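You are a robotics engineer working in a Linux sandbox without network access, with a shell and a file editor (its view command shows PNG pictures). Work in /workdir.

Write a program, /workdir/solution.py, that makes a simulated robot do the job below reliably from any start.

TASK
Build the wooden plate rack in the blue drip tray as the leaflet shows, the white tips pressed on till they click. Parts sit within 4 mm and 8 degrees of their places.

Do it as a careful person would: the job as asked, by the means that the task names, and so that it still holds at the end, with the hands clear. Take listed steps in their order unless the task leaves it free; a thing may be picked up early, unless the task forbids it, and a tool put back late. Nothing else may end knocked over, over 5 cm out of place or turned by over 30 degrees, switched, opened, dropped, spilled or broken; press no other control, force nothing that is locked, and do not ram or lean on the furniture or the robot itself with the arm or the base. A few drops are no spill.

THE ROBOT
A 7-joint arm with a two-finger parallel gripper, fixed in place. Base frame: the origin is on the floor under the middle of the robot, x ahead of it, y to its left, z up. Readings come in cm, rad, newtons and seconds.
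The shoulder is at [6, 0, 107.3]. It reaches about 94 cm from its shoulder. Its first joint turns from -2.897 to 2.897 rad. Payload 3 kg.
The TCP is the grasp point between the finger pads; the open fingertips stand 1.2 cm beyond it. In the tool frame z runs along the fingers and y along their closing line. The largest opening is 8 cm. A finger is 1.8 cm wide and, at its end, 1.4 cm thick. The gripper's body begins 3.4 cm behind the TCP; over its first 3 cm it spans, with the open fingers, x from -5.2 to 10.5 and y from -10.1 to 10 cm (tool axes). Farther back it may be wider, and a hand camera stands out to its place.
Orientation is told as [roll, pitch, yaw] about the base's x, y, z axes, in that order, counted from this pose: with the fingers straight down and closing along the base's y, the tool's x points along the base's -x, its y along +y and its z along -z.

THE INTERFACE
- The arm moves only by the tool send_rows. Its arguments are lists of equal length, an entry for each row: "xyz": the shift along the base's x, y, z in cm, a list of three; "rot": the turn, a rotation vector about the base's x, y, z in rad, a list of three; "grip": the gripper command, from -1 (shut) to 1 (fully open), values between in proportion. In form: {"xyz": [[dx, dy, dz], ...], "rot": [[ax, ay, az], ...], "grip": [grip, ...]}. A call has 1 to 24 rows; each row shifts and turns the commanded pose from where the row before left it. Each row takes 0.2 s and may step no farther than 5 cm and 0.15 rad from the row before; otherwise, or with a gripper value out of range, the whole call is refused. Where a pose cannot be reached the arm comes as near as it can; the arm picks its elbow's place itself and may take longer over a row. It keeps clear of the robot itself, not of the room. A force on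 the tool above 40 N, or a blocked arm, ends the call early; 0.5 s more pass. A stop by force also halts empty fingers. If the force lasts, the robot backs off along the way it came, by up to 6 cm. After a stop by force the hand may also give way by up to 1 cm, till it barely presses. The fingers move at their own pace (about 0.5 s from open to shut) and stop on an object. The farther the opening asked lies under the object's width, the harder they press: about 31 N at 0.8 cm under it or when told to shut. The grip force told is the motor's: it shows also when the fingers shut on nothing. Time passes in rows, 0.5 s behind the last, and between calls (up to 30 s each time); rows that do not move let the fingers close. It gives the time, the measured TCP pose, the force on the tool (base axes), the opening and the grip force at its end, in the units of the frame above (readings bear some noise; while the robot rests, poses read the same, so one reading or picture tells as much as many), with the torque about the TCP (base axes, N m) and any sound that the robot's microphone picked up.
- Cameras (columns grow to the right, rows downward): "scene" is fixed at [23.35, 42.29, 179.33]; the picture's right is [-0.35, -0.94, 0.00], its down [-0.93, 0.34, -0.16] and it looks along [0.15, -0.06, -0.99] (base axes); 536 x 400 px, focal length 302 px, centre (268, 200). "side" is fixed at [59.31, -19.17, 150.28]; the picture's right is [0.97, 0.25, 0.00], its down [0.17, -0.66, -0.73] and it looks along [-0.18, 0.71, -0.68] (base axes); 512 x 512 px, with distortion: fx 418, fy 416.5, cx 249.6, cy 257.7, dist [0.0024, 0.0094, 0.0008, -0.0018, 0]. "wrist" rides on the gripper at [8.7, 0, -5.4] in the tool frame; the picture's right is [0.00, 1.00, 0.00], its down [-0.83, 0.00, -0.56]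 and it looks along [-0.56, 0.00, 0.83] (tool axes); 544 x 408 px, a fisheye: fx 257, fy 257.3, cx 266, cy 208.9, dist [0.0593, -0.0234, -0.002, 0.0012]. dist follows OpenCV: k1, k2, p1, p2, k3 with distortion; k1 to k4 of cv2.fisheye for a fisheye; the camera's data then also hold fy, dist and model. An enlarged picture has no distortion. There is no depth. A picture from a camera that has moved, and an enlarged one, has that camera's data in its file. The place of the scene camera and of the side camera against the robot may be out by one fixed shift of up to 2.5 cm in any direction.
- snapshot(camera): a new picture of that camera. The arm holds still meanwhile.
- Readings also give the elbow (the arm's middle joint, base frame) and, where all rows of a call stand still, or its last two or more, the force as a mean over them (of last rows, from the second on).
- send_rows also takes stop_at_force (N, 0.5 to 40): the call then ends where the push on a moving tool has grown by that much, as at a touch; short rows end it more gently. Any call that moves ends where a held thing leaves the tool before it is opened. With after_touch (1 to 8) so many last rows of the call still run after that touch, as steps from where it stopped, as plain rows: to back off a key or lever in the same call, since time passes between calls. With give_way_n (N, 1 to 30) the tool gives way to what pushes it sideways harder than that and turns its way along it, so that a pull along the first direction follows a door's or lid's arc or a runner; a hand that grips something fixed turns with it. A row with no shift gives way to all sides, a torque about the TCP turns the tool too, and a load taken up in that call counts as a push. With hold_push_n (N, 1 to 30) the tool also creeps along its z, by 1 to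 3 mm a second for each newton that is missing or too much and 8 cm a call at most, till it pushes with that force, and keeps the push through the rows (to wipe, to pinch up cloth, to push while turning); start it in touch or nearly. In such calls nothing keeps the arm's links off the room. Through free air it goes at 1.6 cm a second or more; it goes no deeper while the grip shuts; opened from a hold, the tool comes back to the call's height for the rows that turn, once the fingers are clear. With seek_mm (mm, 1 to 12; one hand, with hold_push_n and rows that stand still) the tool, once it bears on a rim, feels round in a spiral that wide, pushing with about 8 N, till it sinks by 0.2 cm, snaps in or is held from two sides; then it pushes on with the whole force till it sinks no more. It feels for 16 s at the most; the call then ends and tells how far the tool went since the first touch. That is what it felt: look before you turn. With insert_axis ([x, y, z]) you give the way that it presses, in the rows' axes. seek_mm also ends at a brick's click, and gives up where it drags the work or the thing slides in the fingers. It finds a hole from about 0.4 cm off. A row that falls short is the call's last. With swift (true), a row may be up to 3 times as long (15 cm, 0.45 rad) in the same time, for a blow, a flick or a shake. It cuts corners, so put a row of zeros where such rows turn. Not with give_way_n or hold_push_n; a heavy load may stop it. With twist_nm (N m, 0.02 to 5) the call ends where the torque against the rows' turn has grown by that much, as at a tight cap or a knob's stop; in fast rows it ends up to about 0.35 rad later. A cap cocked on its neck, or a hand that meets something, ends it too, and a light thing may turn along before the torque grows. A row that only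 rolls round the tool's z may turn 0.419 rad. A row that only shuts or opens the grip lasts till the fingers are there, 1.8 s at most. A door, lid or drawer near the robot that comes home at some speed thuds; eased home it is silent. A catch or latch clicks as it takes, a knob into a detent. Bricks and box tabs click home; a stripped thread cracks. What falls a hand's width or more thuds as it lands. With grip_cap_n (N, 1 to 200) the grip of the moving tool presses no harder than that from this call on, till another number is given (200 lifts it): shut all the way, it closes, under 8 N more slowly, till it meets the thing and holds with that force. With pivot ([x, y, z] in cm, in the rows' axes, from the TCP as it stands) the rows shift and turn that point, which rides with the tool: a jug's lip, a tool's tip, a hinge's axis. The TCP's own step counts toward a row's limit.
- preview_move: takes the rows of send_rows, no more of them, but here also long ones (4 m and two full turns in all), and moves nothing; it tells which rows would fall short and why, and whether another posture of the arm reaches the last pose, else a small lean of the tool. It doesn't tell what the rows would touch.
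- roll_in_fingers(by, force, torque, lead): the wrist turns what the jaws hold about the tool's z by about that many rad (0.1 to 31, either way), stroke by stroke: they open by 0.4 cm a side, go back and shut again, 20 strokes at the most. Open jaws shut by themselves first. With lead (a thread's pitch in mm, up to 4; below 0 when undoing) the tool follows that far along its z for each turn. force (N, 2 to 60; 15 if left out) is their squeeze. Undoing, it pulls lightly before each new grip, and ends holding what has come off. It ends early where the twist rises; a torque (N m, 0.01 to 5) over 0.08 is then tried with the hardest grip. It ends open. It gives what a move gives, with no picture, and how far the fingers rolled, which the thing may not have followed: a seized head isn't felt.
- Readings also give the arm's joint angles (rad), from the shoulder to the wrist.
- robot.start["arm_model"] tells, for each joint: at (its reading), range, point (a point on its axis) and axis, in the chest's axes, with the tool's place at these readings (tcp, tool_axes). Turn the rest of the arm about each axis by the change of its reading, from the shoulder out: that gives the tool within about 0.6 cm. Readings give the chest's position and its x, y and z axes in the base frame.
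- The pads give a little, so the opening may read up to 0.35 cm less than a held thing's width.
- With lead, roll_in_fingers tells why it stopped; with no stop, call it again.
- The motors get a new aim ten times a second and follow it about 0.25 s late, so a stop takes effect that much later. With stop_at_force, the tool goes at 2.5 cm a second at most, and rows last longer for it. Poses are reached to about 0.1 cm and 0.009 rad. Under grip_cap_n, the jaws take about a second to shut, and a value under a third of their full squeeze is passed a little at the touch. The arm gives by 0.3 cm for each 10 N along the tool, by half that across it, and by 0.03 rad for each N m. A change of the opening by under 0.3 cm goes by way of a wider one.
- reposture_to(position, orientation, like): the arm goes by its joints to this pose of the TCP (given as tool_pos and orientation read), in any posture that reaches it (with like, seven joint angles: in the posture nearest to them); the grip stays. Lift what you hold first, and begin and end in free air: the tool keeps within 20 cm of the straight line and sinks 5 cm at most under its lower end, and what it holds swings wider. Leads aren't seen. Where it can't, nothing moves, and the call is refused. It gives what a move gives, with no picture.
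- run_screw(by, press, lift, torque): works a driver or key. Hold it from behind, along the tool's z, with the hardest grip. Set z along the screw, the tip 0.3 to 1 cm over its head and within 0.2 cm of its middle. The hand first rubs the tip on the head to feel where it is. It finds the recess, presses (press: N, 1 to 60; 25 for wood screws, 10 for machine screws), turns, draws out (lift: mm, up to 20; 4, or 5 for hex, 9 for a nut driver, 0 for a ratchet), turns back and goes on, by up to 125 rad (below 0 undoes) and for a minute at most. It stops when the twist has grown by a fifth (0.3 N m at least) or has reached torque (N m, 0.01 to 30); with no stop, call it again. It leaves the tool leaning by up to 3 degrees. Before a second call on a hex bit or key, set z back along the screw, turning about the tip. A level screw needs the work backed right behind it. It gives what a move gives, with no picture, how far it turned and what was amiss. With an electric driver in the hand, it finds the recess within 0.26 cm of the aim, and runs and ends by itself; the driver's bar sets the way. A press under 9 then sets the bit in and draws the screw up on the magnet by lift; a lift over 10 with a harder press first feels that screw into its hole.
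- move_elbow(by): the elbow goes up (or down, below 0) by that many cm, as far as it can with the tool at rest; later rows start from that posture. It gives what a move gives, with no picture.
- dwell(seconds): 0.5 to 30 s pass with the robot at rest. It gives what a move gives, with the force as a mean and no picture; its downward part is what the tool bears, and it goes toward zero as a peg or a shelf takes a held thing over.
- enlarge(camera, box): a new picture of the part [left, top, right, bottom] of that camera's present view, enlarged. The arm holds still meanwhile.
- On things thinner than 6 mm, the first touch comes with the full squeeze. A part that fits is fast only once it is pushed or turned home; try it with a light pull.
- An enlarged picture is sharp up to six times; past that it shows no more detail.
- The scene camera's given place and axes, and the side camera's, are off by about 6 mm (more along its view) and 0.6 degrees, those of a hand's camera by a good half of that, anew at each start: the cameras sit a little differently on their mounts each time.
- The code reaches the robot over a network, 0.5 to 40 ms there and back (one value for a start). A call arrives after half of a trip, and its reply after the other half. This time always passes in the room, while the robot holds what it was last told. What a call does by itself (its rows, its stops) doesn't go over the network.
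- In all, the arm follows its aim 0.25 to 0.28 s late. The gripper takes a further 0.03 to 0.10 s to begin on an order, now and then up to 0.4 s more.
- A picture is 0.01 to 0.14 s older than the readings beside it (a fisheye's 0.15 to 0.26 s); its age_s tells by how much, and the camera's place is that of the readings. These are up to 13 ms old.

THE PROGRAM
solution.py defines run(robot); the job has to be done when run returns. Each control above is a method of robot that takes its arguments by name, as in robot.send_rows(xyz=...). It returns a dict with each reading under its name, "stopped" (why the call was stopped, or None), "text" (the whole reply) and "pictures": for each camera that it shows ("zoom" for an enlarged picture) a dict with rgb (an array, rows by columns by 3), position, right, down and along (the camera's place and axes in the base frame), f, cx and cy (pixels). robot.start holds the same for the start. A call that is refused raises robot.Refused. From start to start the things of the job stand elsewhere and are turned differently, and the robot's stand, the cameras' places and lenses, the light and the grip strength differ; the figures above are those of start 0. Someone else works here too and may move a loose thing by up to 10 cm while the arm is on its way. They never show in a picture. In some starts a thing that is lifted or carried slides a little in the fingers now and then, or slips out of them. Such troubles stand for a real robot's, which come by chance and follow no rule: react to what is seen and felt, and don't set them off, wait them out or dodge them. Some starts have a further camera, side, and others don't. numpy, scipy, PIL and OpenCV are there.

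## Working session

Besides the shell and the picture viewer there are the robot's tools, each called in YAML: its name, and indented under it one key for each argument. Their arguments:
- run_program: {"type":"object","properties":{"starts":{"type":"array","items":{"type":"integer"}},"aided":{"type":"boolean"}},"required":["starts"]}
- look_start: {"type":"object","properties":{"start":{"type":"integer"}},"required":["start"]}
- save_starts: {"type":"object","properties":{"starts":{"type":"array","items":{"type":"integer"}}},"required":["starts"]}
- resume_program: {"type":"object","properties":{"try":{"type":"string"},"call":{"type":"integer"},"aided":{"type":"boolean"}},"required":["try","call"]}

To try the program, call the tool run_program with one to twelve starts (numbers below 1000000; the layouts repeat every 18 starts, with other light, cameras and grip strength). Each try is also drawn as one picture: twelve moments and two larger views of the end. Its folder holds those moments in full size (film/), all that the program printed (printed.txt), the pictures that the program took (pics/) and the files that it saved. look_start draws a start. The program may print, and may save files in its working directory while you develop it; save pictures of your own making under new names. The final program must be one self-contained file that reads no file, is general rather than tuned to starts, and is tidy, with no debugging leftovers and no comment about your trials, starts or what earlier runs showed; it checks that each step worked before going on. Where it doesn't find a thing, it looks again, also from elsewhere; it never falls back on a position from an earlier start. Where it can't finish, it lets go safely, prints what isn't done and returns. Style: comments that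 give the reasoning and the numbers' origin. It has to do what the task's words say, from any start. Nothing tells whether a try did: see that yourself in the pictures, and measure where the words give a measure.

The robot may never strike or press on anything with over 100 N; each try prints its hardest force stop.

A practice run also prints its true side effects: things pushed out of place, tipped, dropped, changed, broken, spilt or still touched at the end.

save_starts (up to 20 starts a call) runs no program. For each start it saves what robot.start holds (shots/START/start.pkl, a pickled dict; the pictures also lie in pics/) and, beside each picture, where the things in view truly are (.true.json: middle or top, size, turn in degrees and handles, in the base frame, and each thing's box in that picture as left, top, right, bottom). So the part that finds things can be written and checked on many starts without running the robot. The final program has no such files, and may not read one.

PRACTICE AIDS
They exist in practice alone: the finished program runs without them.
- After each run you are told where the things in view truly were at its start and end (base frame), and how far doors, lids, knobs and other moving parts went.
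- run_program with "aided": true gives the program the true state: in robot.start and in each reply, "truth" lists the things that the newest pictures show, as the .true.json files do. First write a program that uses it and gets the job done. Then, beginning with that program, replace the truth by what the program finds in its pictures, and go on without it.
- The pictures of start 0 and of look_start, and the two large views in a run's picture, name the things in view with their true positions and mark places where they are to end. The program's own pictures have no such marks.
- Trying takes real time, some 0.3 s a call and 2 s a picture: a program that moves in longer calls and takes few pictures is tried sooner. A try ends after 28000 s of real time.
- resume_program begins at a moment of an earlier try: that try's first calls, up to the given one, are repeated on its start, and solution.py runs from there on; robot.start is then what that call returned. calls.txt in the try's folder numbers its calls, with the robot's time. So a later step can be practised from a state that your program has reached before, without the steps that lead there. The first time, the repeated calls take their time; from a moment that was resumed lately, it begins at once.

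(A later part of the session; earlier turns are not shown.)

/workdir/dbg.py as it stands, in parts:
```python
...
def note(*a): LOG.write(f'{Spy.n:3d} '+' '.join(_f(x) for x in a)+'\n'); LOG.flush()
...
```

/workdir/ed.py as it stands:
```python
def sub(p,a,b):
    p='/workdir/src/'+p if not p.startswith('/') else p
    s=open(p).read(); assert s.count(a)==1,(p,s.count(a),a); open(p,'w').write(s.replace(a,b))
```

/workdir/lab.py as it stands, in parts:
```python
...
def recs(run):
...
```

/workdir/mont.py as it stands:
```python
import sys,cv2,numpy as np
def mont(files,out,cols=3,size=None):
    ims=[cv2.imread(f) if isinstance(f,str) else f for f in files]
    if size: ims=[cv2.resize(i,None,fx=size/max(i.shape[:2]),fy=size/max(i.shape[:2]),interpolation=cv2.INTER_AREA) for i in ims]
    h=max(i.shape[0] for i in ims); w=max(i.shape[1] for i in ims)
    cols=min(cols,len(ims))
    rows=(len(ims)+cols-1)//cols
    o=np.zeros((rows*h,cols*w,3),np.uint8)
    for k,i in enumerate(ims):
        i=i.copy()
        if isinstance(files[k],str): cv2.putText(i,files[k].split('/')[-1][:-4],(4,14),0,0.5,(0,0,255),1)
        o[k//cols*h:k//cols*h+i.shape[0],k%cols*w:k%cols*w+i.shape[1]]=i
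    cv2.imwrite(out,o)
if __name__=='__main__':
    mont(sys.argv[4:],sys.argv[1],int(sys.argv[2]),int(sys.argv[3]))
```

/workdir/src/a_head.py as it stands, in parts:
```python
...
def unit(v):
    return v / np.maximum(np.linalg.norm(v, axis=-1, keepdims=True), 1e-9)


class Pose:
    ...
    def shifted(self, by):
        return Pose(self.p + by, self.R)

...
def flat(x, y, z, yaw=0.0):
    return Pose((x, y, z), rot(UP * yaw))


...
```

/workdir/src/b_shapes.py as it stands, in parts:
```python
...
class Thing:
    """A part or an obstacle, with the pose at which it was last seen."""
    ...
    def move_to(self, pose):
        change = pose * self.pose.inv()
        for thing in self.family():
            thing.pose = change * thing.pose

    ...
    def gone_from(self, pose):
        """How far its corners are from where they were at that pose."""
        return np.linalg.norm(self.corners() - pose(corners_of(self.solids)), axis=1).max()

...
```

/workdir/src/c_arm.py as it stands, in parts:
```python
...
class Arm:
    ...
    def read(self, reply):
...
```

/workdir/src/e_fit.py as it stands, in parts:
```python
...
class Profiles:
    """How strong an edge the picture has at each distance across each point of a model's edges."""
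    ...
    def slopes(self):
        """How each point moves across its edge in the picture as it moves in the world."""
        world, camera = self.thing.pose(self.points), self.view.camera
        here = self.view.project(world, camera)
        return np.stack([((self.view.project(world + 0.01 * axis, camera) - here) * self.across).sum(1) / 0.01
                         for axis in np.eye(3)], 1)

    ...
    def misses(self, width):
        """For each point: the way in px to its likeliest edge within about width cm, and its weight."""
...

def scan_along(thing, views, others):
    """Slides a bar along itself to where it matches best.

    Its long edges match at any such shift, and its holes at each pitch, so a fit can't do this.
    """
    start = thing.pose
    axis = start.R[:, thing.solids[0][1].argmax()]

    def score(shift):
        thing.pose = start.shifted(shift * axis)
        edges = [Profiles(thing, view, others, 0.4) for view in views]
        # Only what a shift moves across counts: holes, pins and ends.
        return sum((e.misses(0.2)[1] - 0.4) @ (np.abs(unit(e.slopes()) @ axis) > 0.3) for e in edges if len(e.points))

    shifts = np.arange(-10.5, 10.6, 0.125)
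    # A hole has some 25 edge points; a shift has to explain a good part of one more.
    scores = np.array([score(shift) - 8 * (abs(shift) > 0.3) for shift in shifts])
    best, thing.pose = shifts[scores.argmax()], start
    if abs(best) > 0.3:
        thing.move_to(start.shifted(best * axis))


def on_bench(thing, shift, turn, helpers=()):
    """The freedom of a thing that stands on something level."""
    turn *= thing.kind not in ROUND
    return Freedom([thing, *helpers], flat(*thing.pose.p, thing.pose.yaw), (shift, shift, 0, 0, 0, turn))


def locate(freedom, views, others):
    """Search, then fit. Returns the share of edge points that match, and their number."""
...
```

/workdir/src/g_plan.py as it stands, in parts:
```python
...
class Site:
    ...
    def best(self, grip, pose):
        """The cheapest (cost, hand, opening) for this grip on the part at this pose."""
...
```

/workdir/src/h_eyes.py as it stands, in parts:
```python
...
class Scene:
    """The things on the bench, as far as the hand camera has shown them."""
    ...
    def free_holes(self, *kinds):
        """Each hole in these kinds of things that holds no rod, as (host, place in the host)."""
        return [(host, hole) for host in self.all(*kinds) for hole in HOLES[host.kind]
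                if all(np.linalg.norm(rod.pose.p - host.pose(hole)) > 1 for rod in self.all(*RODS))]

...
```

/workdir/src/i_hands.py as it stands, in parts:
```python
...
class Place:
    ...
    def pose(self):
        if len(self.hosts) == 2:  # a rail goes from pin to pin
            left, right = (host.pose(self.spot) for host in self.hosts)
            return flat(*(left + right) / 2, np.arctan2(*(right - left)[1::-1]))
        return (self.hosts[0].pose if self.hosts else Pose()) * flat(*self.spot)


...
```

run_program:
  starts: [36,38,40,41,42,43,44,45,47]

```text
start 36: the program ran to its end; ended at 823 s after 458 calls; force stops 0; side effects: none; picture: runs/018_start36/film.png
truly, at the start (base frame, cm): blue drip tray middle [51.6, 58.1, 74.8], turned -45.0 degrees; rack foot middle [28.5, 62.3, 76.0], turned -52.0 degrees; rack rail middle [40.3, 42.9, 75.0], turned -45.0 degrees; pale dowel middle [11.4, 67.1, 78.8], turned -61.0 degrees; pale dowel middle [13.9, 62.7, 78.8], turned -61.0 degrees; pale dowel middle [15.8, 69.5, 78.8], turned -61.0 degrees; pale dowel middle [18.2, 65.1, 78.8], turned -61.0 degrees; pale dowel middle [20.2, 71.9, 78.8], turned -61.0 degrees; dark peg middle [22.6, 67.6, 80.5], turned -61.0 degrees; rack foot middle [66.6, 45.9, 76.0], turned -38.0 degrees; rack rail middle [41.0, 48.5, 75.0], turned -43.0 degrees; pale dowel middle [61.8, 24.2, 78.8], turned -14.0 degrees; pale dowel middle [66.6, 23.0, 78.8], turned -14.0 degrees; pale dowel middle [63.0, 29.0, 78.8], turned -14.0 degrees; pale dowel middle [67.8, 27.9, 78.8], turned -14.0 degrees; pale dowel middle [64.2, 33.9, 78.8], turned -14.0 degrees
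truly, at the end (base frame, cm): blue drip tray middle [49.2, 55.6, 74.8], turned -44.0 degrees; rack foot middle [58.1, 46.8, 76.4], turned -44.0 degrees; rack rail middle [54.3, 60.9, 77.8], turned -44.0 degrees; pale dowel middle [55.8, 49.5, 81.3], turned -104.0 degrees; pale dowel middle [47.8, 67.2, 81.3], turned -89.0 degrees; pale dowel middle [42.9, 62.1, 81.3], turned -119.0 degrees; pale dowel middle [46.2, 59.0, 81.3], turned -179.0 degrees; pale dowel middle [51.0, 64.0, 81.3], turned -74.0 degrees; dark peg middle [35.7, 59.5, 80.8], turned -75.0 degrees; rack foot middle [40.2, 64.2, 76.4], turned -44.0 degrees; rack rail middle [49.4, 55.8, 77.8], turned -44.0 degrees; pale dowel middle [57.5, 57.7, 81.3], turned 106.0 degrees; pale dowel middle [60.7, 54.6, 81.3], turned 46.0 degrees; pale dowel middle [49.4, 55.8, 81.3], turned 31.0 degrees; pale dowel middle [52.7, 52.7, 81.3], turned 136.0 degrees; pale dowel middle [54.3, 60.8, 81.3], turned -75.0 degrees
missing ['dowel 2 of the front rail']
done 19 real 1373 cpu 108

start 38: the program ran to its end; ended at 877 s after 473 calls; force stops 0; side effects: none; picture: runs/018_start38/film.png
truly, at the start (base frame, cm): blue drip tray middle [51.6, 52.5, 74.8], turned -41.0 degrees; rack foot middle [29.8, 60.9, 76.0], turned -47.0 degrees; rack rail middle [32.4, 39.6, 75.0], turned 134.0 degrees; pale dowel middle [22.7, 70.6, 78.8], turned -33.0 degrees; pale dowel middle [26.9, 67.9, 78.8], turned -33.0 degrees; pale dowel middle [25.4, 74.8, 78.8], turned -33.0 degrees; pale dowel middle [29.6, 72.1, 78.8], turned -33.0 degrees; pale dowel middle [28.1, 79.0, 78.8], turned -33.0 degrees; dark peg middle [32.3, 76.3, 80.5], turned -33.0 degrees; rack foot middle [63.1,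 36.9, 76.0], turned -44.0 degrees; rack rail middle [44.1, 36.5, 75.0], turned -45.0 degrees; pale dowel middle [61.7, 26.6, 78.8], turned -81.0 degrees; pale dowel middle [62.5, 21.7, 78.8], turned -81.0 degrees; pale dowel middle [66.7, 27.4, 78.8], turned -81.0 degrees; pale dowel middle [67.4, 22.5, 78.8], turned -81.0 degrees; pale dowel middle [71.6, 28.2, 78.8], turned -81.0 degrees
truly, at the end (base frame, cm): blue drip tray middle [51.6, 52.5, 74.8], turned -41.0 degrees; rack foot middle [42.3, 60.7, 76.4], turned -41.0 degrees; rack rail middle [56.6, 58.1, 77.8], turned 138.0 degrees; pale dowel middle [53.2, 61.1, 81.3], turned -87.0 degrees; pale dowel middle [56.6, 58.0, 81.3], turned -42.0 degrees; pale dowel middle [45.2, 58.7, 81.3], turned -116.0 degrees; pale dowel middle [49.9, 64.1, 81.3], turned -161.0 degrees; pale dowel middle [58.7, 46.8, 81.3], turned 79.0 degrees; dark peg middle [56.6, 39.3, 80.8], turned -71.0 degrees; rack foot middle [60.9, 44.1, 76.4], turned -41.0 degrees; rack rail middle [51.9, 52.8, 77.8], turned 139.0 degrees; pale dowel middle [63.3, 52.0, 81.3], turned -72.0 degrees; pale dowel middle [59.9, 55.1, 81.3], turned -27.0 degrees; pale dowel middle [48.5, 55.8, 81.3], turned -102.0 degrees; pale dowel middle [55.3, 49.8, 81.3], turned 124.0 degrees; pale dowel middle [51.9, 52.8, 81.3], turned -86.0 degrees
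Trouble: the foot has slipped out of the fingers.
missing []
done 19 real 1463 cpu 174

start 40: the program ran to its end; ended at 899 s after 496 calls; force stops 0; side effects: none; picture: runs/018_start40/film.png
truly, at the start (base frame, cm): blue drip tray middle [62.8, 52.0, 74.8], turned -48.0 degrees; rack foot middle [48.8, 68.5, 76.0], turned -55.0 degrees; rack rail middle [45.0, 39.7, 75.0], turned -39.0 degrees; pale dowel middle [27.6, 63.7, 78.8], turned -42.0 degrees; pale dowel middle [31.3, 60.3, 78.8], turned -42.0 degrees; pale dowel middle [31.0, 67.4, 78.8], turned -42.0 degrees; pale dowel middle [34.7, 64.0, 78.8], turned -42.0 degrees; pale dowel middle [34.4, 71.1, 78.8], turned -42.0 degrees; dark peg middle [38.1, 67.7, 80.5], turned -42.0 degrees; rack foot middle [78.6, 36.0, 76.0], turned -46.0 degrees; rack rail middle [53.4, 39.3, 75.0], turned -47.0 degrees; pale dowel middle [72.4, 20.9, 78.8], turned -39.0 degrees; pale dowel middle [76.3, 17.7, 78.8], turned -39.0 degrees; pale dowel middle [75.5, 24.8, 78.8], turned -39.0 degrees; pale dowel middle [79.4, 21.6, 78.8], turned -39.0 degrees; pale dowel middle [78.7, 28.7, 78.8], turned -39.0 degrees
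truly, at the end (base frame, cm): blue drip tray middle [57.4, 47.2, 74.8], turned -48.0 degrees; rack foot middle [49.0, 56.4, 76.4], turned -48.0 degrees; rack rail middle [62.9, 52.1, 77.8], turned -48.0 degrees; pale dowel middle [59.9, 55.5, 81.3], turned -108.0 degrees; pale dowel middle [56.9, 58.8, 81.3], turned -78.0 degrees; pale dowel middle [54.7, 50.8, 81.3], turned -109.0 degrees; pale dowel middle [57.6, 47.5, 81.3], turned 177.0 degrees; pale dowel middle [51.7, 54.2, 81.3], turned -93.0 degrees; dark peg middle [44.1, 52.1, 80.8], turned -48.0 degrees; rack foot middle [65.7, 37.8, 76.4], turned -49.0 degrees; rack rail middle [57.7, 47.5, 77.8], turned -48.0 degrees; pale dowel middle [62.9, 52.1, 81.3], turned -47.0 degrees; pale dowel middle [65.9, 48.8, 81.3], turned -47.0 degrees; pale dowel middle [68.9, 45.4, 81.3], turned -48.0 degrees; pale dowel middle [60.7, 44.1, 81.3], turned 132.0 degrees; pale dowel middle [63.7, 40.8, 81.3], turned -153.0 degrees
Trouble: the cup is no longer where it was.
missing []
done 19 real 1454 cpu 119

start 41: the program ran to its end; ended at 835 s after 467 calls; force stops 0; side effects: none; picture: runs/018_start41/film.png
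truly, at the start (base frame, cm): blue drip tray middle [49.1, 51.3, 74.8], turned -45.0 degrees; rack foot middle [29.1, 62.8, 76.0], turned -48.0 degrees; rack rail middle [32.3, 40.0, 75.0], turned -50.0 degrees; pale dowel middle [15.6, 64.3, 78.8], turned -46.0 degrees; pale dowel middle [19.0, 60.7, 78.8], turned -46.0 degrees; pale dowel middle [19.2, 67.8, 78.8], turned -46.0 degrees; pale dowel middle [22.7, 64.2, 78.8], turned -46.0 degrees; pale dowel middle [22.8, 71.3, 78.8], turned -46.0 degrees; dark peg middle [26.3, 67.6, 80.5], turned -46.0 degrees; rack foot middle [64.3, 31.7, 76.0], turned -45.0 degrees; rack rail middle [37.1, 42.8, 75.0], turned -43.0 degrees; pale dowel middle [62.0, 17.9, 78.8], turned -35.0 degrees; pale dowel middle [66.1, 15.1, 78.8], turned -35.0 degrees; pale dowel middle [64.9, 22.0, 78.8], turned -35.0 degrees; pale dowel middle [69.0, 19.1, 78.8], turned -35.0 degrees; pale dowel middle [67.7, 26.1, 78.8], turned -35.0 degrees
truly, at the end (base frame, cm): blue drip tray middle [49.2, 51.3, 74.8], turned -45.0 degrees; rack foot middle [58.1, 42.6, 76.4], turned -45.0 degrees; rack rail middle [54.5, 56.8, 77.8], turned -45.0 degrees; pale dowel middle [48.2, 63.2, 81.3], turned -30.0 degrees; pale dowel middle [54.5, 56.8, 81.3], turned -45.0 degrees; pale dowel middle [43.2, 58.1, 81.3], turned -120.0 degrees; pale dowel middle [46.4, 55.0, 81.3], turned -179.0 degrees; pale dowel middle [51.3, 59.9, 81.3], turned -75.0 degrees; dark peg middle [35.8, 55.7, 80.8], turned -60.0 degrees; rack foot middle [40.4, 60.2, 76.4], turned -45.0 degrees; rack rail middle [49.6, 51.8, 77.8], turned -45.0 degrees; pale dowel middle [57.7, 53.6, 81.3], turned 15.0 degrees; pale dowel middle [52.8, 48.7, 81.3], turned 30.0 degrees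; pale dowel middle [49.6, 51.8, 81.3], turned -105.0 degrees; pale dowel middle [56.0, 45.5, 81.3], turned 135.0 degrees; pale dowel middle [60.9, 50.4, 81.3], turned -105.0 degrees
Trouble: the cup is no longer where it was.
Trouble: the cup is no longer where it was.
Trouble: the cup is no longer where it was.
missing []
done 19 real 1353 cpu 97

start 42: the program ran to its end; ended at 1051 s after 562 calls; force stops 0; side effects: none; picture: runs/018_start42/film.png
truly, at the start (base frame, cm): blue drip tray middle [55.2, 64.3, 74.8], turned -47.0 degrees; rack foot middle [37.9, 83.2, 76.0], turned -179.0 degrees; rack rail middle [40.0, 47.5, 75.0], turned -47.0 degrees; pale dowel middle [20.9, 66.5, 78.8], turned -37.0 degrees; pale dowel middle [24.9, 63.5, 78.8], turned -37.0 degrees; pale dowel middle [23.9, 70.5, 78.8], turned -37.0 degrees; pale dowel middle [27.9, 67.5, 78.8], turned -37.0 degrees; pale dowel middle [26.9, 74.5, 78.8], turned -37.0 degrees; dark peg middle [30.9, 71.4, 80.5], turned -37.0 degrees; rack foot middle [66.8, 47.7, 76.0], turned -45.0 degrees; rack rail middle [47.9, 47.1, 75.0], turned -41.0 degrees; pale dowel middle [58.1, 30.2, 78.8], turned -63.0 degrees; pale dowel middle [60.4, 25.7, 78.8], turned -63.0 degrees; pale dowel middle [62.5, 32.4, 78.8], turned -63.0 degrees; pale dowel middle [64.8, 28.0, 78.8], turned -63.0 degrees; pale dowel middle [67.0, 34.7, 78.8], turned -63.0 degrees
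truly, at the end (base frame, cm): blue drip tray middle [46.2, 55.5, 74.8], turned -47.0 degrees; rack foot middle [54.7, 46.3, 76.4], turned -47.0 degrees; rack rail middle [51.6, 60.6, 77.8], turned -47.0 degrees; pale dowel middle [48.5, 63.9, 81.3], turned -47.0 degrees; pale dowel middle [45.4, 67.2, 81.3], turned -62.0 degrees; pale dowel middle [43.4, 59.0, 81.3], turned -91.0 degrees; pale dowel middle [40.3, 62.3, 81.3], turned 178.0 degrees; pale dowel middle [52.6, 49.2, 81.3], turned -92.0 degrees; dark peg middle [32.8, 60.1, 80.8], turned -32.0 degrees; rack foot middle [37.6, 64.6, 76.4], turned -47.0 degrees; rack rail middle [46.5, 55.8, 77.8], turned -47.0 degrees; pale dowel middle [51.6, 60.6, 81.3], turned -47.0 degrees; pale dowel middle [46.5, 55.8, 81.3], turned -17.0 degrees; pale dowel middle [57.7, 54.0, 81.3], turned -107.0 degrees; pale dowel middle [49.6, 52.5, 81.3], turned 178.0 degrees; pale dowel middle [54.7, 57.3, 81.3], turned -77.0 degrees
Trouble: the rail is no longer where it was.
missing []
done 19 real 1759 cpu 169

start 43: the program ran to its end; ended at 892 s after 266 calls; force stops 0; side effects: prack rail0 on the floor; picture: runs/018_start43/film.png
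truly, at the start (base frame, cm): blue drip tray middle [70.8, 10.8, 74.8], turned -95.0 degrees; rack foot middle [73.1, 31.3, 76.0], turned -90.0 degrees; rack rail middle [50.2, 15.9, 75.0], turned -92.0 degrees; pale dowel middle [58.2, 45.3, 78.8], turned -110.0 degrees; pale dowel middle [56.5, 40.6, 78.8], turned -110.0 degrees; pale dowel middle [62.9, 43.6, 78.8], turned -110.0 degrees; pale dowel middle [61.2, 38.9, 78.8], turned -110.0 degrees; pale dowel middle [67.6, 41.9, 78.8], turned -110.0 degrees; dark peg middle [65.9, 37.2, 80.5], turned -110.0 degrees; rack foot middle [57.1, -26.1, 76.0], turned -93.0 degrees; rack rail middle [55.4, 13.8, 75.0], turned -93.0 degrees; pale dowel middle [50.1, -14.8, 78.8], turned -96.0 degrees; pale dowel middle [49.5, -19.7, 78.8], turned -96.0 degrees; pale dowel middle [55.0, -15.3, 78.8], turned -96.0 degrees; pale dowel middle [54.5, -20.3, 78.8], turned -96.0 degrees; pale dowel middle [60.0, -15.8, 78.8], turned -96.0 degrees
truly, at the end (base frame, cm): blue drip tray middle [70.8, 10.8, 74.8], turned -95.0 degrees; rack foot middle [71.9, 23.2, 76.4], turned -95.0 degrees; rack rail middle [33.1, 16.2, 1.0], turned -87.0 degrees; pale dowel middle [58.2, 45.3, 78.8], turned -110.0 degrees; pale dowel middle [56.5, 40.6, 78.8], turned -110.0 degrees; pale dowel middle [62.9, 43.6, 78.8], turned -110.0 degrees; pale dowel middle [61.2, 38.9, 78.8], turned -110.0 degrees; pale dowel middle [67.6, 41.9, 78.8], turned -110.0 degrees; dark peg middle [65.9, 37.2, 80.5], turned -110.0 degrees; rack foot middle [69.8, -1.7, 76.4], turned -95.0 degrees; rack rail middle [71.3, 10.6, 77.8], turned -95.0 degrees; pale dowel middle [50.1, -14.8, 78.8], turned -96.0 degrees; pale dowel middle [49.5, -19.7, 78.8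], turned -96.0 degrees; pale dowel middle [55.0, -15.3, 78.8], turned -96.0 degrees; pale dowel middle [54.5, -20.3, 78.8], turned -96.0 degrees; pale dowel middle [60.0, -15.8, 78.8], turned -96.0 degrees
Trouble: the rail has slipped out of the fingers.
The lost rail is not to be seen.
Trouble: no rail is left in sight.
The lost rail is not to be seen.
Trouble: no rail is left in sight.
The lost rail is not to be seen.
Trouble: no rail is left in sight.
The lost rail is not to be seen.
Trouble: no rail is left in sight.
The lost rail is not to be seen.
Trouble: no rail is left in sight.
missing ['back rail', 'dowel 1 of the back rail', 'dowel 2 of the back rail', 'dowel 3 of the back rail', 'dowel 4 of the back rail', 'dowel 5 of the back rail', 'dowel 1 of the front rail', 'dowel 2 of the front rail', 'dowel 3 of the front rail', 'dowel 4 of the front rail', 'dowel 5 of the front rail', 'left peg', 'right peg', 'left tip', 'right tip', 'cup']
done 3 real 1411 cpu 433

start 44: the program ran to its end; ended at 986 s after 552 calls; force stops 0; side effects: none; picture: runs/018_start44/film.png
truly, at the start (base frame, cm): blue drip tray middle [52.3, 62.1, 74.8], turned -45.0 degrees; rack foot middle [39.3, 75.9, 76.0], turned -42.0 degrees; rack rail middle [34.2, 51.6, 75.0], turned -47.0 degrees; pale dowel middle [20.2, 77.3, 78.8], turned -69.0 degrees; pale dowel middle [22.0, 72.6, 78.8], turned -69.0 degrees; pale dowel middle [24.8, 79.1, 78.8], turned -69.0 degrees; pale dowel middle [26.6, 74.4, 78.8], turned -69.0 degrees; pale dowel middle [29.5, 80.9, 78.8], turned -69.0 degrees; dark peg middle [31.3, 76.2, 80.5], turned -69.0 degrees; rack foot middle [61.1, 44.0, 76.0], turned -49.0 degrees; rack rail middle [42.3, 50.4, 75.0],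 turned -46.0 degrees; pale dowel middle [56.0, 27.8, 78.8], turned -43.0 degrees; pale dowel middle [59.7, 24.5, 78.8], turned -43.0 degrees; pale dowel middle [59.4, 31.5, 78.8], turned -43.0 degrees; pale dowel middle [63.1, 28.1, 78.8], turned -43.0 degrees; pale dowel middle [62.8, 35.2, 78.8], turned -43.0 degrees
truly, at the end (base frame, cm): blue drip tray middle [48.6, 58.6, 74.8], turned -45.0 degrees; rack foot middle [57.4, 49.9, 76.4], turned -45.0 degrees; rack rail middle [53.9, 64.0, 77.8], turned -45.0 degrees; pale dowel middle [50.7, 67.1, 81.3], turned -30.0 degrees; pale dowel middle [53.9, 63.9, 81.3], turned -60.0 degrees; pale dowel middle [52.0, 55.8, 81.3], turned -31.0 degrees; pale dowel middle [47.6, 70.3, 81.3], turned -90.0 degrees; pale dowel middle [55.2, 52.7, 81.3], turned -75.0 degrees; dark peg middle [35.1, 62.9, 80.8], turned -75.0 degrees; rack foot middle [39.7, 67.5, 76.4], turned -45.0 degrees; rack rail middle [48.8, 59.0, 77.8], turned -45.0 degrees; pale dowel middle [42.5, 65.4, 81.3], turned 0.0 degrees; pale dowel middle [45.7, 62.2, 81.3], turned 15.0 degrees; pale dowel middle [57.1, 60.8, 81.3], turned -45.0 degrees; pale dowel middle [48.8, 59.0, 81.3], turned -180.0 degrees; pale dowel middle [60.2, 57.6, 81.3], turned -90.0 degrees
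Trouble: the tip is no longer where it was.
Trouble: the cup is no longer where it was.
missing []
done 19 real 1667 cpu 130

start 45: the program ran to its end; ended at 849 s after 430 calls; force stops 0; side effects: none; picture: runs/018_start45/film.png
truly, at the start (base frame, cm): blue drip tray middle [53.2, 47.9, 74.8], turned -48.0 degrees; rack foot middle [42.2, 68.2, 76.0], turned -47.0 degrees; rack rail middle [23.7, 48.0, 75.0], turned -42.0 degrees; pale dowel middle [19.1, 59.9, 78.8], turned -41.0 degrees; pale dowel middle [22.9, 56.6, 78.8], turned -41.0 degrees; pale dowel middle [22.4, 63.7, 78.8], turned -41.0 degrees; pale dowel middle [26.2, 60.4, 78.8], turned -41.0 degrees; pale dowel middle [25.7, 67.4, 78.8], turned -41.0 degrees; dark peg middle [29.4, 64.1, 80.5], turned -41.0 degrees; rack foot middle [65.3, 31.8, 76.0], turned -45.0 degrees; rack rail middle [43.8, 35.9, 75.0], turned -41.0 degrees; pale dowel middle [61.1, 20.4, 78.8], turned -41.0 degrees; pale dowel middle [64.9, 17.1, 78.8], turned -41.0 degrees; pale dowel middle [64.4, 24.2, 78.8], turned -41.0 degrees; pale dowel middle [68.2, 20.8, 78.8], turned -41.0 degrees; pale dowel middle [67.7, 27.9, 78.8], turned -41.0 degrees
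truly, at the end (base frame, cm): blue drip tray middle [53.2, 47.9, 74.8], turned -48.0 degrees; rack foot middle [44.7, 57.1, 76.4], turned -48.0 degrees; rack rail middle [41.3, 38.5, 75.0], turned -48.0 degrees; pale dowel middle [19.1, 59.9, 78.8], turned -41.0 degrees; pale dowel middle [22.9, 56.6, 78.8], turned -41.0 degrees; pale dowel middle [22.4, 63.7, 78.8], turned -41.0 degrees; pale dowel middle [26.2, 60.4, 78.8], turned -41.0 degrees; pale dowel middle [25.7, 67.4, 78.8], turned -41.0 degrees; dark peg middle [29.4, 64.1, 80.5], turned -41.0 degrees; rack foot middle [68.5, 44.6, 77.5], turned 130.0 degrees; rack rail middle [53.9, 48.5, 78.0], turned 135.0 degrees; pale dowel middle [61.1, 20.4, 78.8], turned -41.0 degrees; pale dowel middle [64.9, 17.1, 78.8], turned -41.0 degrees; pale dowel middle [64.4, 24.2, 78.8], turned -41.0 degrees; pale dowel middle [68.2, 20.8, 78.8], turned -41.0 degrees; pale dowel middle [67.7, 27.9, 78.8], turned -41.0 degrees
Trouble: the foot is no longer where it was.
Trouble: the place of the front rail is not where it was.
Trouble: the place of the front rail is not where it was.
Trouble: the back rail did not go in.
Trouble: the back rail did not go in.
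Trouble: the tray is not to be seen.
Trouble: the back rail did not go in.
Trouble: the back rail did not go in.
Trouble: the tray is not to be seen.
missing ['right foot', 'back rail', 'dowel 1 of the back rail', 'dowel 2 of the back rail', 'dowel 3 of the back rail', 'dowel 4 of the back rail', 'dowel 5 of the back rail', 'dowel 1 of the front rail', 'dowel 2 of the front rail', 'dowel 3 of the front rail', 'dowel 4 of the front rail', 'dowel 5 of the front rail', 'left peg', 'right peg', 'left tip', 'right tip', 'cup']
done 3 real 1776 cpu 145

start 47: the program ran to its end; ended at 866 s after 481 calls; force stops 0; side effects: none; picture: runs/018_start47/film.png
truly, at the start (base frame, cm): blue drip tray middle [54.9, 55.6, 74.8], turned -48.0 degrees; rack foot middle [39.9, 68.0, 76.0], turned -45.0 degrees; rack rail middle [34.0, 44.8, 75.0], turned -47.0 degrees; pale dowel middle [25.0, 69.5, 78.8], turned -22.0 degrees; pale dowel middle [29.6, 67.6, 78.8], turned -22.0 degrees; pale dowel middle [26.8, 74.1, 78.8], turned -22.0 degrees; pale dowel middle [31.5, 72.3, 78.8], turned -22.0 degrees; pale dowel middle [28.7, 78.7, 78.8], turned -22.0 degrees; dark peg middle [33.3, 76.9, 80.5], turned -22.0 degrees; rack foot middle [69.6, 41.4, 76.0], turned -43.0 degrees; rack rail middle [44.3, 44.7, 75.0], turned -40.0 degrees; pale dowel middle [60.6, 21.6, 78.8], turned -36.0 degrees; pale dowel middle [64.6, 18.7, 78.8], turned -36.0 degrees; pale dowel middle [63.5, 25.6, 78.8], turned -36.0 degrees; pale dowel middle [67.5, 22.7, 78.8], turned -36.0 degrees; pale dowel middle [66.4, 29.7, 78.8], turned -36.0 degrees
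truly, at the end (base frame, cm): blue drip tray middle [52.4, 53.6, 74.8], turned -48.0 degrees; rack foot middle [44.1, 63.0, 76.4], turned -48.0 degrees; rack rail middle [58.0, 58.7, 77.8], turned -48.0 degrees; pale dowel middle [55.0, 62.1, 81.3], turned -19.0 degrees; pale dowel middle [52.0, 65.4, 81.3], turned -64.0 degrees; pale dowel middle [49.8, 57.3, 81.3], turned -108.0 degrees; pale dowel middle [52.7, 54.0, 81.3], turned -168.0 degrees; pale dowel middle [46.7, 60.7, 81.3], turned -94.0 degrees; dark peg middle [55.9, 40.0, 80.8], turned -48.0 degrees; rack foot middle [60.7, 44.3, 76.4], turned -48.0 degrees; rack rail middle [52.7, 54.0, 77.8], turned 132.0 degrees; pale dowel middle [58.0, 58.7, 81.3], turned 11.0 degrees; pale dowel middle [58.7, 47.3, 81.3], turned -19.0 degrees; pale dowel middle [63.9, 52.0, 81.3], turned -169.0 degrees; pale dowel middle [55.7, 50.7, 81.3], turned -169.0 degrees; pale dowel middle [61.0, 55.4, 81.3], turned -139.0 degrees
missing []
done 19 real 1432 cpu 108
```

```bash
cd /workdir; sed -n '/===== back rail/,+14p' runs/018_start43/notes.txt | cut -c1-230; echo; grep -n "shift\|slid\|===== .*\(peg\|cup\)" runs/018_start4[024]/notes.txt | cut -c1-170; echo; sed -n '/===== right foot/,/===== front rail/p' runs/018_start45/notes.txt | cut -c1-260
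```

```text
 92 ===== back rail 204.60
 92 shift (0.23 [0.000 0.000 0.000])
 94 sight rail 0.79 262.00
 94 pick rail [0.000 0.000 1.55] [0.000 0.000 0.000] 4.00 32.13 1.18
 98 sight rail 0.76 244.00
 98 near [0.014 0.007 0.000] 0.00
103 grip 2.19 34.90 (0.10 0.80 0.30) [0.055 -0.12 -0.061]
104    stopped: stopped in row 8: the held thing left the tool; the commanded pose is now the measured one 0.01 (50.05 15.80 90.65)
104    extra {'heard': 'thud, thud'}
104 TROUBLE the rail has slipped out of the fingers
112 guess 0.14 504.00 [41.54 54.47 73.99] [0.000 0.000 1.00]
112 guess 0.12 582.00 [41.87 51.76 73.99] [0.000 0.000 1.00]
112 guess 0.13 774.00 [43.15 42.65 73.99] [0.000 0.000 1.00]
112 guess 0.11 362.00 [40.25 58.83 73.99] [0.000 0.000 1.00]
112 guess 0.13 648.00 [42.14 49.11 73.99] [0.000 0.000 1.00]

runs/018_start40/notes.txt:53: 91 shift (9.84 [-6.00 -5.29 0.000])
runs/018_start40/notes.txt:68:126 slid [-5.95 -5.14 0.010] [-6.00 -5.29 0.000] (4.00 3.80 2.40)
runs/018_start40/notes.txt:147:263 slid [0.32 0.22 -0.090] [3.33 2.83 0.000] (1.40 0.50 -0.30)
runs/018_start40/notes.txt:210:375 ===== left peg 704.10
runs/018_start40/notes.txt:223:398 ===== right peg 742.40
runs/018_start40/notes.txt:261:459 ===== cup 839.10
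runs/018_start42/notes.txt:48: 95 shift (8.45 [-1.46 -1.36 0.000])
runs/018_start42/notes.txt:54:107 slid [-1.36 -1.37 0.000] [-1.46 -1.36 0.000] (3.70 3.60 -0.10)
runs/018_start42/notes.txt:69:131 shift (10.89 [-8.00 -7.55 0.000])
runs/018_start42/notes.txt:75:138 shift (10.89 [-8.00 -7.55 0.000])
runs/018_start42/notes.txt:91:176 slid [-7.79 -7.43 0.020] [-8.00 -7.55 0.000] (4.70 3.60 0.80)
runs/018_start42/notes.txt:172:326 slid [0.060 0.030 -0.030] [6.85 6.72 0.000] (0.70 1.30 -1.00)
runs/018_start42/notes.txt:236:445 ===== left peg 861.70
runs/018_start42/notes.txt:248:467 ===== right peg 895.10
runs/018_start42/notes.txt:286:533 ===== cup 1002.20
runs/018_start44/notes.txt:54: 93 shift (8.47 [-4.26 -4.23 0.000])
runs/018_start44/notes.txt:60:104 slid [-4.20 -4.03 0.030] [-4.26 -4.23 0.000] (4.50 2.70 0.50)
runs/018_start44/notes.txt:140:247 slid [0.59 0.52 -0.010] [2.05 1.88 0.000] (3.00 2.00 -0.40)
runs/018_start44/notes.txt:214:383 ===== left peg 713.00
runs/018_start44/notes.txt:234:414 ===== right peg 764.70
runs/018_start44/notes.txt:286:515 ===== cup 922.10

 47 ===== right foot 123.20
 49 sight foot 0.54 254.00
 49 pick foot [0.000 0.50 3.85] [0.26 0.12 0.000] 2.60 14.38 2.14
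 52 sight foot 0.48 234.00
 52 TROUBLE the foot is no longer where it was
 55 sight foot 0.44 199.00
 55 pick foot [0.000 0.000 2.62] [-1.57 0.000 0.000] 3.80 4.99 0.27
 58 sight foot 0.46 199.00
 58 near [0.015 0.023 0.000] -0.00
 63 grip 1.94 39.30 (0.10 0.50 0.50) [-0.005 0.040 0.029]
 66 host tray (0.46 502.00) [0.18 0.071 0.000] [0.000 0.000 0.002]
 70 seat foot ((0.66 [0.014 -0.017 -0.008] -0.00) (0.59 [0.012 -0.016 -0.010] -0.00) (0.53 [0.010 -0.016 -0.011] -0.00)) 150.00
 70 host tray (0.51 276.00) [-0.032 0.024 0.000] [0.000 0.000 0.000]
 74 mouth [0.027 0.057 0.002] [-0.001 0.003 0.002] (-0.70 -0.40 -1.10)
 75 down 10 [0.13 0.016 0.18] (0.10 0.10 0.20) [0.007 -0.007 0.002]
 78 after foot 0.38 199.00 [0.071 -0.13 0.000] 0.01
 78 ===== front rail 188.50
```

```bash
cd /workdir; grep -h "slid" runs/01[456]_*/notes.txt | cut -c1-100; grep -h -B3 "no longer" runs/018_start4[014]/notes.txt | cut -c1-120; tail -19 runs/018_start36/notes.txt | cut -c1-80 | awk '{print $3,$4,$5}' | tr '\n' ';'; echo; grep -A12 "slipped" runs/018_start38/notes.txt | cut -c1-110| head -3; grep -B3 "slipped" runs/018_start38/notes.txt | cut -c1-170;  grep recovered runs/018_start38/notes.txt; ls runs/018_start42/o03[12]*.jpg runs/018_start41/o04[3-6]*.jpg
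```

```text
 99 slid [-5.89 -5.04 0.050] [-6.01 -5.28 0.000] (4.70 4.10 -1.00)
221 slid [3.30 2.90 -0.100] [3.63 3.17 0.000] (-6.30 -6.20 1.40)
110 slid [-3.41 -5.05 0.020] [-3.38 -5.34 0.000] (1.60 5.20 0.10)
227 slid [0.98 1.25 0.010] [1.74 2.49 0.000] (1.50 2.40 -0.60)
 84 slid [-3.34 -3.46 0.030] [-3.54 -3.53 0.000] (2.70 2.80 0.50)
209 slid [1.10 1.04 -0.030] [1.19 1.25 0.000] (-5.40 -4.70 2.40)
 93 slid [-1.46 -6.84 0.000] [-1.44 -7.07 0.000] (2.70 5.10 0.00)
102 slid [-2.66 -2.73 -0.010] [-2.82 -2.84 0.000] (2.70 3.80 0.80)
461 sight cup 0.41 191.00
461 pick cup [0.000 0.000 7.90] [0.000 -0.62 0.000] 7.40 1.10 0.08
464 sight cup 0.28 208.00
464 TROUBLE the cup is no longer where it was
--
422 sight cup 0.48 193.00
422 pick cup [0.000 0.000 7.90] [0.000 -0.62 0.000] 7.40 1.16 -0.04
425 sight cup 0.32 208.00
425 TROUBLE the cup is no longer where it was
428 sight cup 0.44 196.00
428 pick cup [0.000 0.000 7.90] [0.000 -0.62 0.000] 7.40 1.24 -0.04
431 sight cup 0.31 200.00
431 TROUBLE the cup is no longer where it was
434 sight cup 0.42 196.00
434 pick cup [0.000 0.000 7.90] [0.000 -0.62 0.000] 7.40 1.24 -0.04
437 sight cup 0.32 200.00
437 TROUBLE the cup is no longer where it was
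--
438 sight tip 0.65 68.00
438 pick tip [0.000 0.000 1.40] [0.000 0.000 0.000] 3.40 20.69 0.04
442 sight tip 0.09 65.00
442 TROUBLE the tip is no longer where it was
--
517 sight cup 0.47 219.00
517 pick cup [0.000 0.000 7.90] [0.000 0.000 0.000] 7.40 8.37 -0.11
520 sight cup 0.31 208.00
520 TROUBLE the cup is no longer where it was
foot 0.62 293.00;foot 0.54 250.00;rail 0.60 583.00;rail 0.65 640.00;dowel 0.62 209.00;dowel 0.49 225.00;dowel 0.54 261.00;dowel 0.51 261.00;dowel 0.56 181.00;dowel 0.47 258.00;dowel 0.33 261.00;dowel 0.40 261.00;dowel 0.41 261.00;dowel 0.48 260.00;peg 0.66 186.00;peg 0.60 165.00;tip 0.54 199.00;tip 0.54 159.00;cup 0.57 531.00;
 33 TROUBLE the foot has slipped out of the fingers
 41 guess 0.40 762.00 [29.98 60.74 73.96] [0.000 0.000 1.00]
 41 guess 0.49 762.00 [29.99 60.75 73.96] [0.000 0.000 1.00]
 29 near [-0.020 -0.026 0.000] -0.00
 32 grip 0.71 27.10 (-0.10 0.40 0.30) [0.045 0.005 0.079]
 33    stopped: stopped in row 9: the held thing left the tool; the commanded pose is now the measured one 0.02 (34.34 61.07 92.61)
 33 TROUBLE the foot has slipped out of the fingers
 41 recovered foot [30.00 60.75 73.96] [0.000 0.000 1.00]
runs/018_start41/o0431.jpg
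runs/018_start41/o0434.jpg
runs/018_start41/o0437.jpg
runs/018_start41/o0440.jpg
runs/018_start41/o0443.jpg
runs/018_start41/o0450.jpg
runs/018_start41/o0454.jpg
runs/018_start41/o0460.jpg
runs/018_start41/o0463.jpg
runs/018_start41/o0465.jpg
runs/018_start41/o0467.jpg
runs/018_start42/o0315.jpg
runs/018_start42/o0317.jpg
runs/018_start42/o0321.jpg
runs/018_start42/o0329.jpg
```

```bash
cd /workdir; python3 mont.py /tmp/m.png 3 544 runs/018_start41/o0434.jpg runs/018_start41/o0437.jpg runs/018_start44/o0442.jpg runs/018_start42/o0321.jpg runs/018_start42/o0329.jpg runs/018_start45/o0049.jpg; sed -n '/^32[1-9]/p' runs/018_start42/notes.txt | cut -c1-150; sed -n '321,328p' runs/018_start42/calls.txt
```

```text
321 sight ring 0.48 149.00
321 near [-0.016 0.004 0.000] 0.00
325 grip 6.56 33.20 (-0.50 -0.30 -0.30) [-0.043 -0.024 -0.024]
326 slid [0.060 0.030 -0.030] [6.85 6.72 0.000] (0.70 1.30 -1.00)
329 ===== dowel 1 of the front rail 665.20
321 655.6 s snapshot
322 656.7 s send_rows
323 657.9 s send_rows
324 659.4 s send_rows
325 660.5 s send_rows
326 661.6 s send_rows
327 662.7 s send_rows
328 665.2 s send_rows
```

View /tmp/m.png

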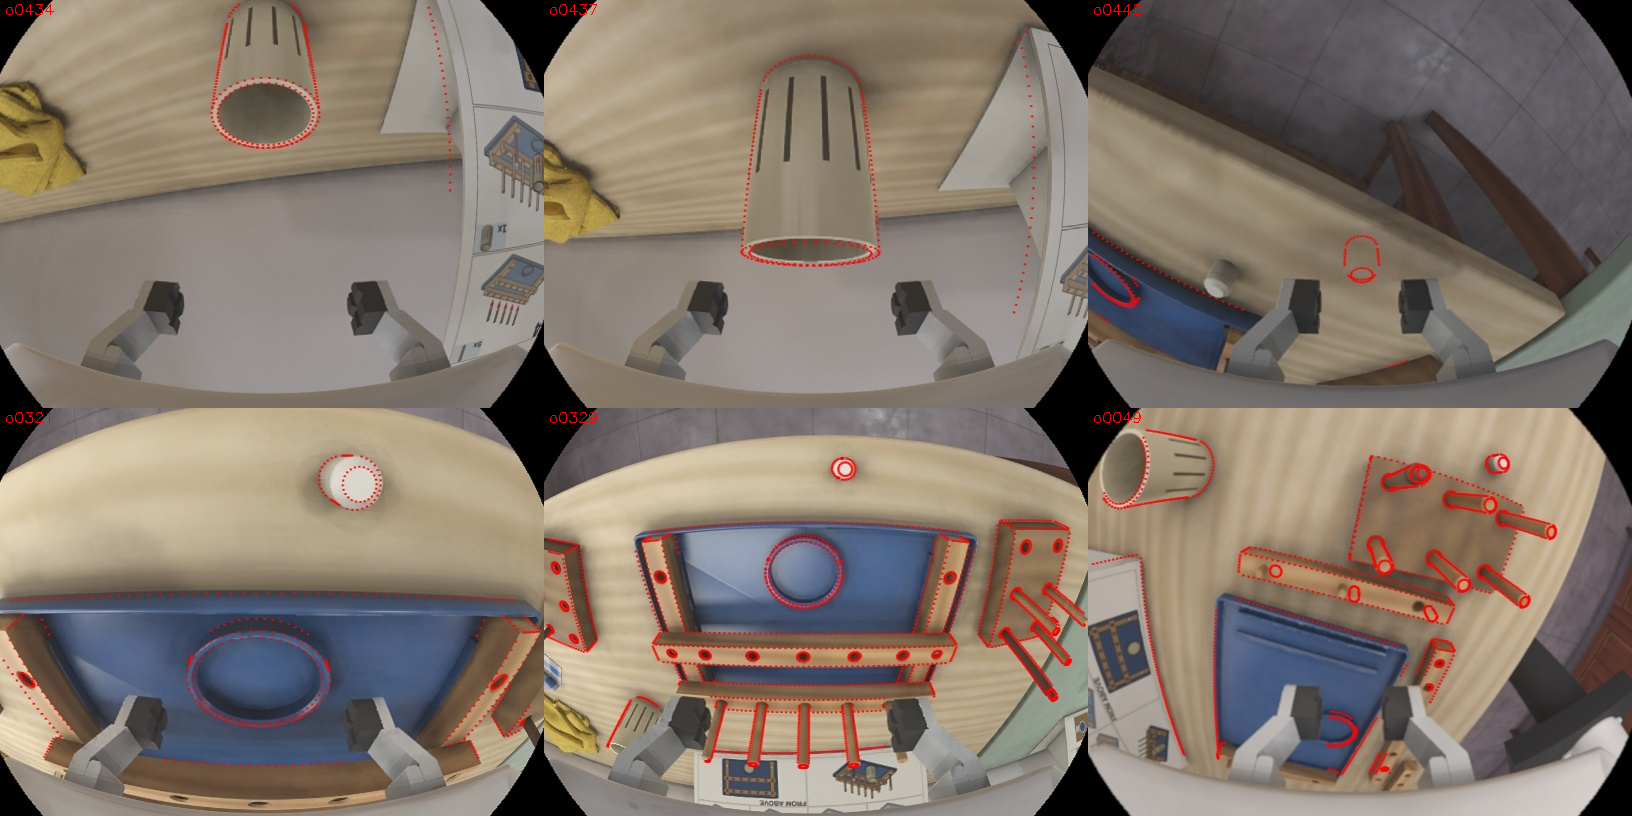

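```bash
cd /workdir; cat > e_.py <<'E'
from ed import sub
s=open('src/e_fit.py').read()
a=s.index('def scan_along'); b=s.index('def on_bench')
s=s[:a]+'''def scan_along(thing, views, others):
    """Slides a bar along itself, and turns a foot end for end, to where it matches best.

    Its long edges match at any such pose, and its holes at each pitch, so a fit can't do this.
    """
    start = thing.pose
    axis = start.R[:, thing.solids[0][1].argmax()]

    def score(pose):
        thing.pose = pose
        edges = [Profiles(thing, view, others, 0.4) for view in views]
        # Only what a shift moves across counts: holes, pins and ends.
        return sum((e.misses(0.2)[1] - 0.4) @ (np.abs(unit(e.slopes()) @ axis) > 0.3) for e in edges if len(e.points))

    poses = [start.shifted(shift * axis) * flat(0, 0, 0, turn) for shift in np.arange(-10.5, 10.6, 0.125)
             for turn in ((0, np.pi) if thing.kind == "foot" else (0,))]
    thing.pose = start
    other = np.array([thing.gone_from(pose) > 0.3 for pose in poses])
    # A hole has some 25 edge points; another pose has to explain a good part of one more.
    scores = np.array([score(pose) for pose in poses]) - 8 * other
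    thing.pose = start
    note("scan", thing.kind, scores[~other].max(), scores[other].max())
    if other[scores.argmax()]:
        thing.move_to(poses[scores.argmax()])


'''+s[b:]
open('src/e_fit.py','w').write(s)
E
python3 e_.py; cat > t14.py <<'E'
from lab import *
import lab,re
out=[]
lab.note=lambda *a: out.append('%.0f/%.0f'%a[2:])
for d in sorted(glob.glob('runs/018_*')+glob.glob('runs/016_*')):
    R=recs(d[5:]); out.clear(); L=open(d+'/notes.txt').read().split('===== front rail')[0]
    for n,what in re.findall(r'(\d+) (sight foot|after)',L):
        if int(n) not in R: continue
        v,K,h=R[int(n)]; feet=[t for t in K if t.kind=='foot']
        f=min(feet,key=lambda t:np.linalg.norm((t.pose.p-v.tool.p)[:2]))
        out.append(what[0]); scan_along(f,[v],K)
    print(d[5:],*out)
E
OMP_NUM_THREADS=1 python3 t14.py & cat > t15.py <<'E'
from lab import *
for d in sorted(glob.glob('runs/018_*')):
    R=recs(d[5:]); ns=list(R)[-3:]; V=[R[n][0] for n in ns]; K=R[ns[-1]][1]
    sc=Scene.__new__(Scene); sc.things=K; sc.tray=K[0]
    def sh(t):
        p=t.pose; o=[]
        for vs in [V]+[[v] for v in V]:
            s,c=locate(on_bench(t,.1,0),vs,K); t.pose=p; o.append(s*(c>30))
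        return o[0],max(o[1:])
    T=np.array([sh(t) for t in K if t.kind in ('dowel','peg','tip','cup')])
    F=[sh(Thing('dowel',h.pose*flat(*x))) for h,x in sc.free_holes('stand','rail')]
    rail=[t for t in K if t.kind=='rail'][0]
    F=np.array(F+[sh(Thing('dowel',r.pose*flat(x,0,.28))) for r in K if r.kind=='rail' for x in (-6.75,-2.25,2.25,6.75)])
    print('   T',d[5:],'true min',T.min(0),'false max',F.max(0))
E
OMP_NUM_THREADS=1 python3 t15.py; wait
```

```text
   T 018_start36 true min [0.326 0.445] false max [0.291 0.323]
   T 018_start38 true min [0.333 0.413] false max [0.252 0.336]
   T 018_start40 true min [0.431 0.526] false max [0.346 0.363]
   T 018_start41 true min [0.361 0.471] false max [0.219 0.349]
   T 018_start42 true min [0.387 0.484] false max [0.3   0.323]
   T 018_start43 true min [0. 0.] false max [0.259 0.411]
   T 018_start44 true min [0.394 0.505] false max [0.27  0.309]
   T 018_start45 true min [0.367 0.403] false max [0.261 0.465]
   T 018_start47 true min [0.34  0.467] false max [0.304 0.324]
016_start15 s 45/-4 s 61/10 a 47/-1 s 62/15 s 59/12 a 55/16
016_start18 s 24/1 s 34/1 a 18/-5 s 41/-2 s 55/7 a 48/6
016_start19 s 29/3 s 38/8 a 25/4 s 36/3 s 41/10 a 35/6
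016_start20 s 47/-6 s 64/12 a 55/11 s 62/14 s 62/12 a 63/21
016_start23 s 40/-2 s 39/5 a 45/-1 s 40/5 s 35/7 a 35/-1
016_start25 s 28/2 s 39/4 a 27/1 s 56/4 s 64/12 a 49/8
016_start27
016_start6 s 26/-5 s 30/2 a 25/-9
016_start8
018_start36 s 28/4 s 37/3 a 30/6 s 37/2 s 37/10 a 39/-0
018_start38 s 40/-11 s 57/13 s 40/-9 s 53/4 a 39/-4 s 56/12 s 57/10 a 49/12
018_start40 s 24/0 s 31/6 a 25/1 s 61/15 s 52/6 a 64/15
018_start41 s 53/4 s 52/14 a 54/6 s 49/2 s 54/9 a 51/4
018_start42 s 29/-5 s 35/6 a 34/-3 s 40/-3 s 51/8 s 36/-2 s 37/6 a 43/6
018_start43 s 28/5 s 37/2 a 25/4 s 61/7 s 51/1 a 51/9
018_start44 s 29/-1 s 29/7 a 25/-1 s 55/10 s 52/9 a 60/14
018_start45 s 25/2 s 37/1 a 20/-1 s 2/32 s 16/42 s 3/11 s 8/15 a 10/7
018_start47 s 46/7 s 57/14 a 48/3 s 47/2 s 38/7 a 48/5
```

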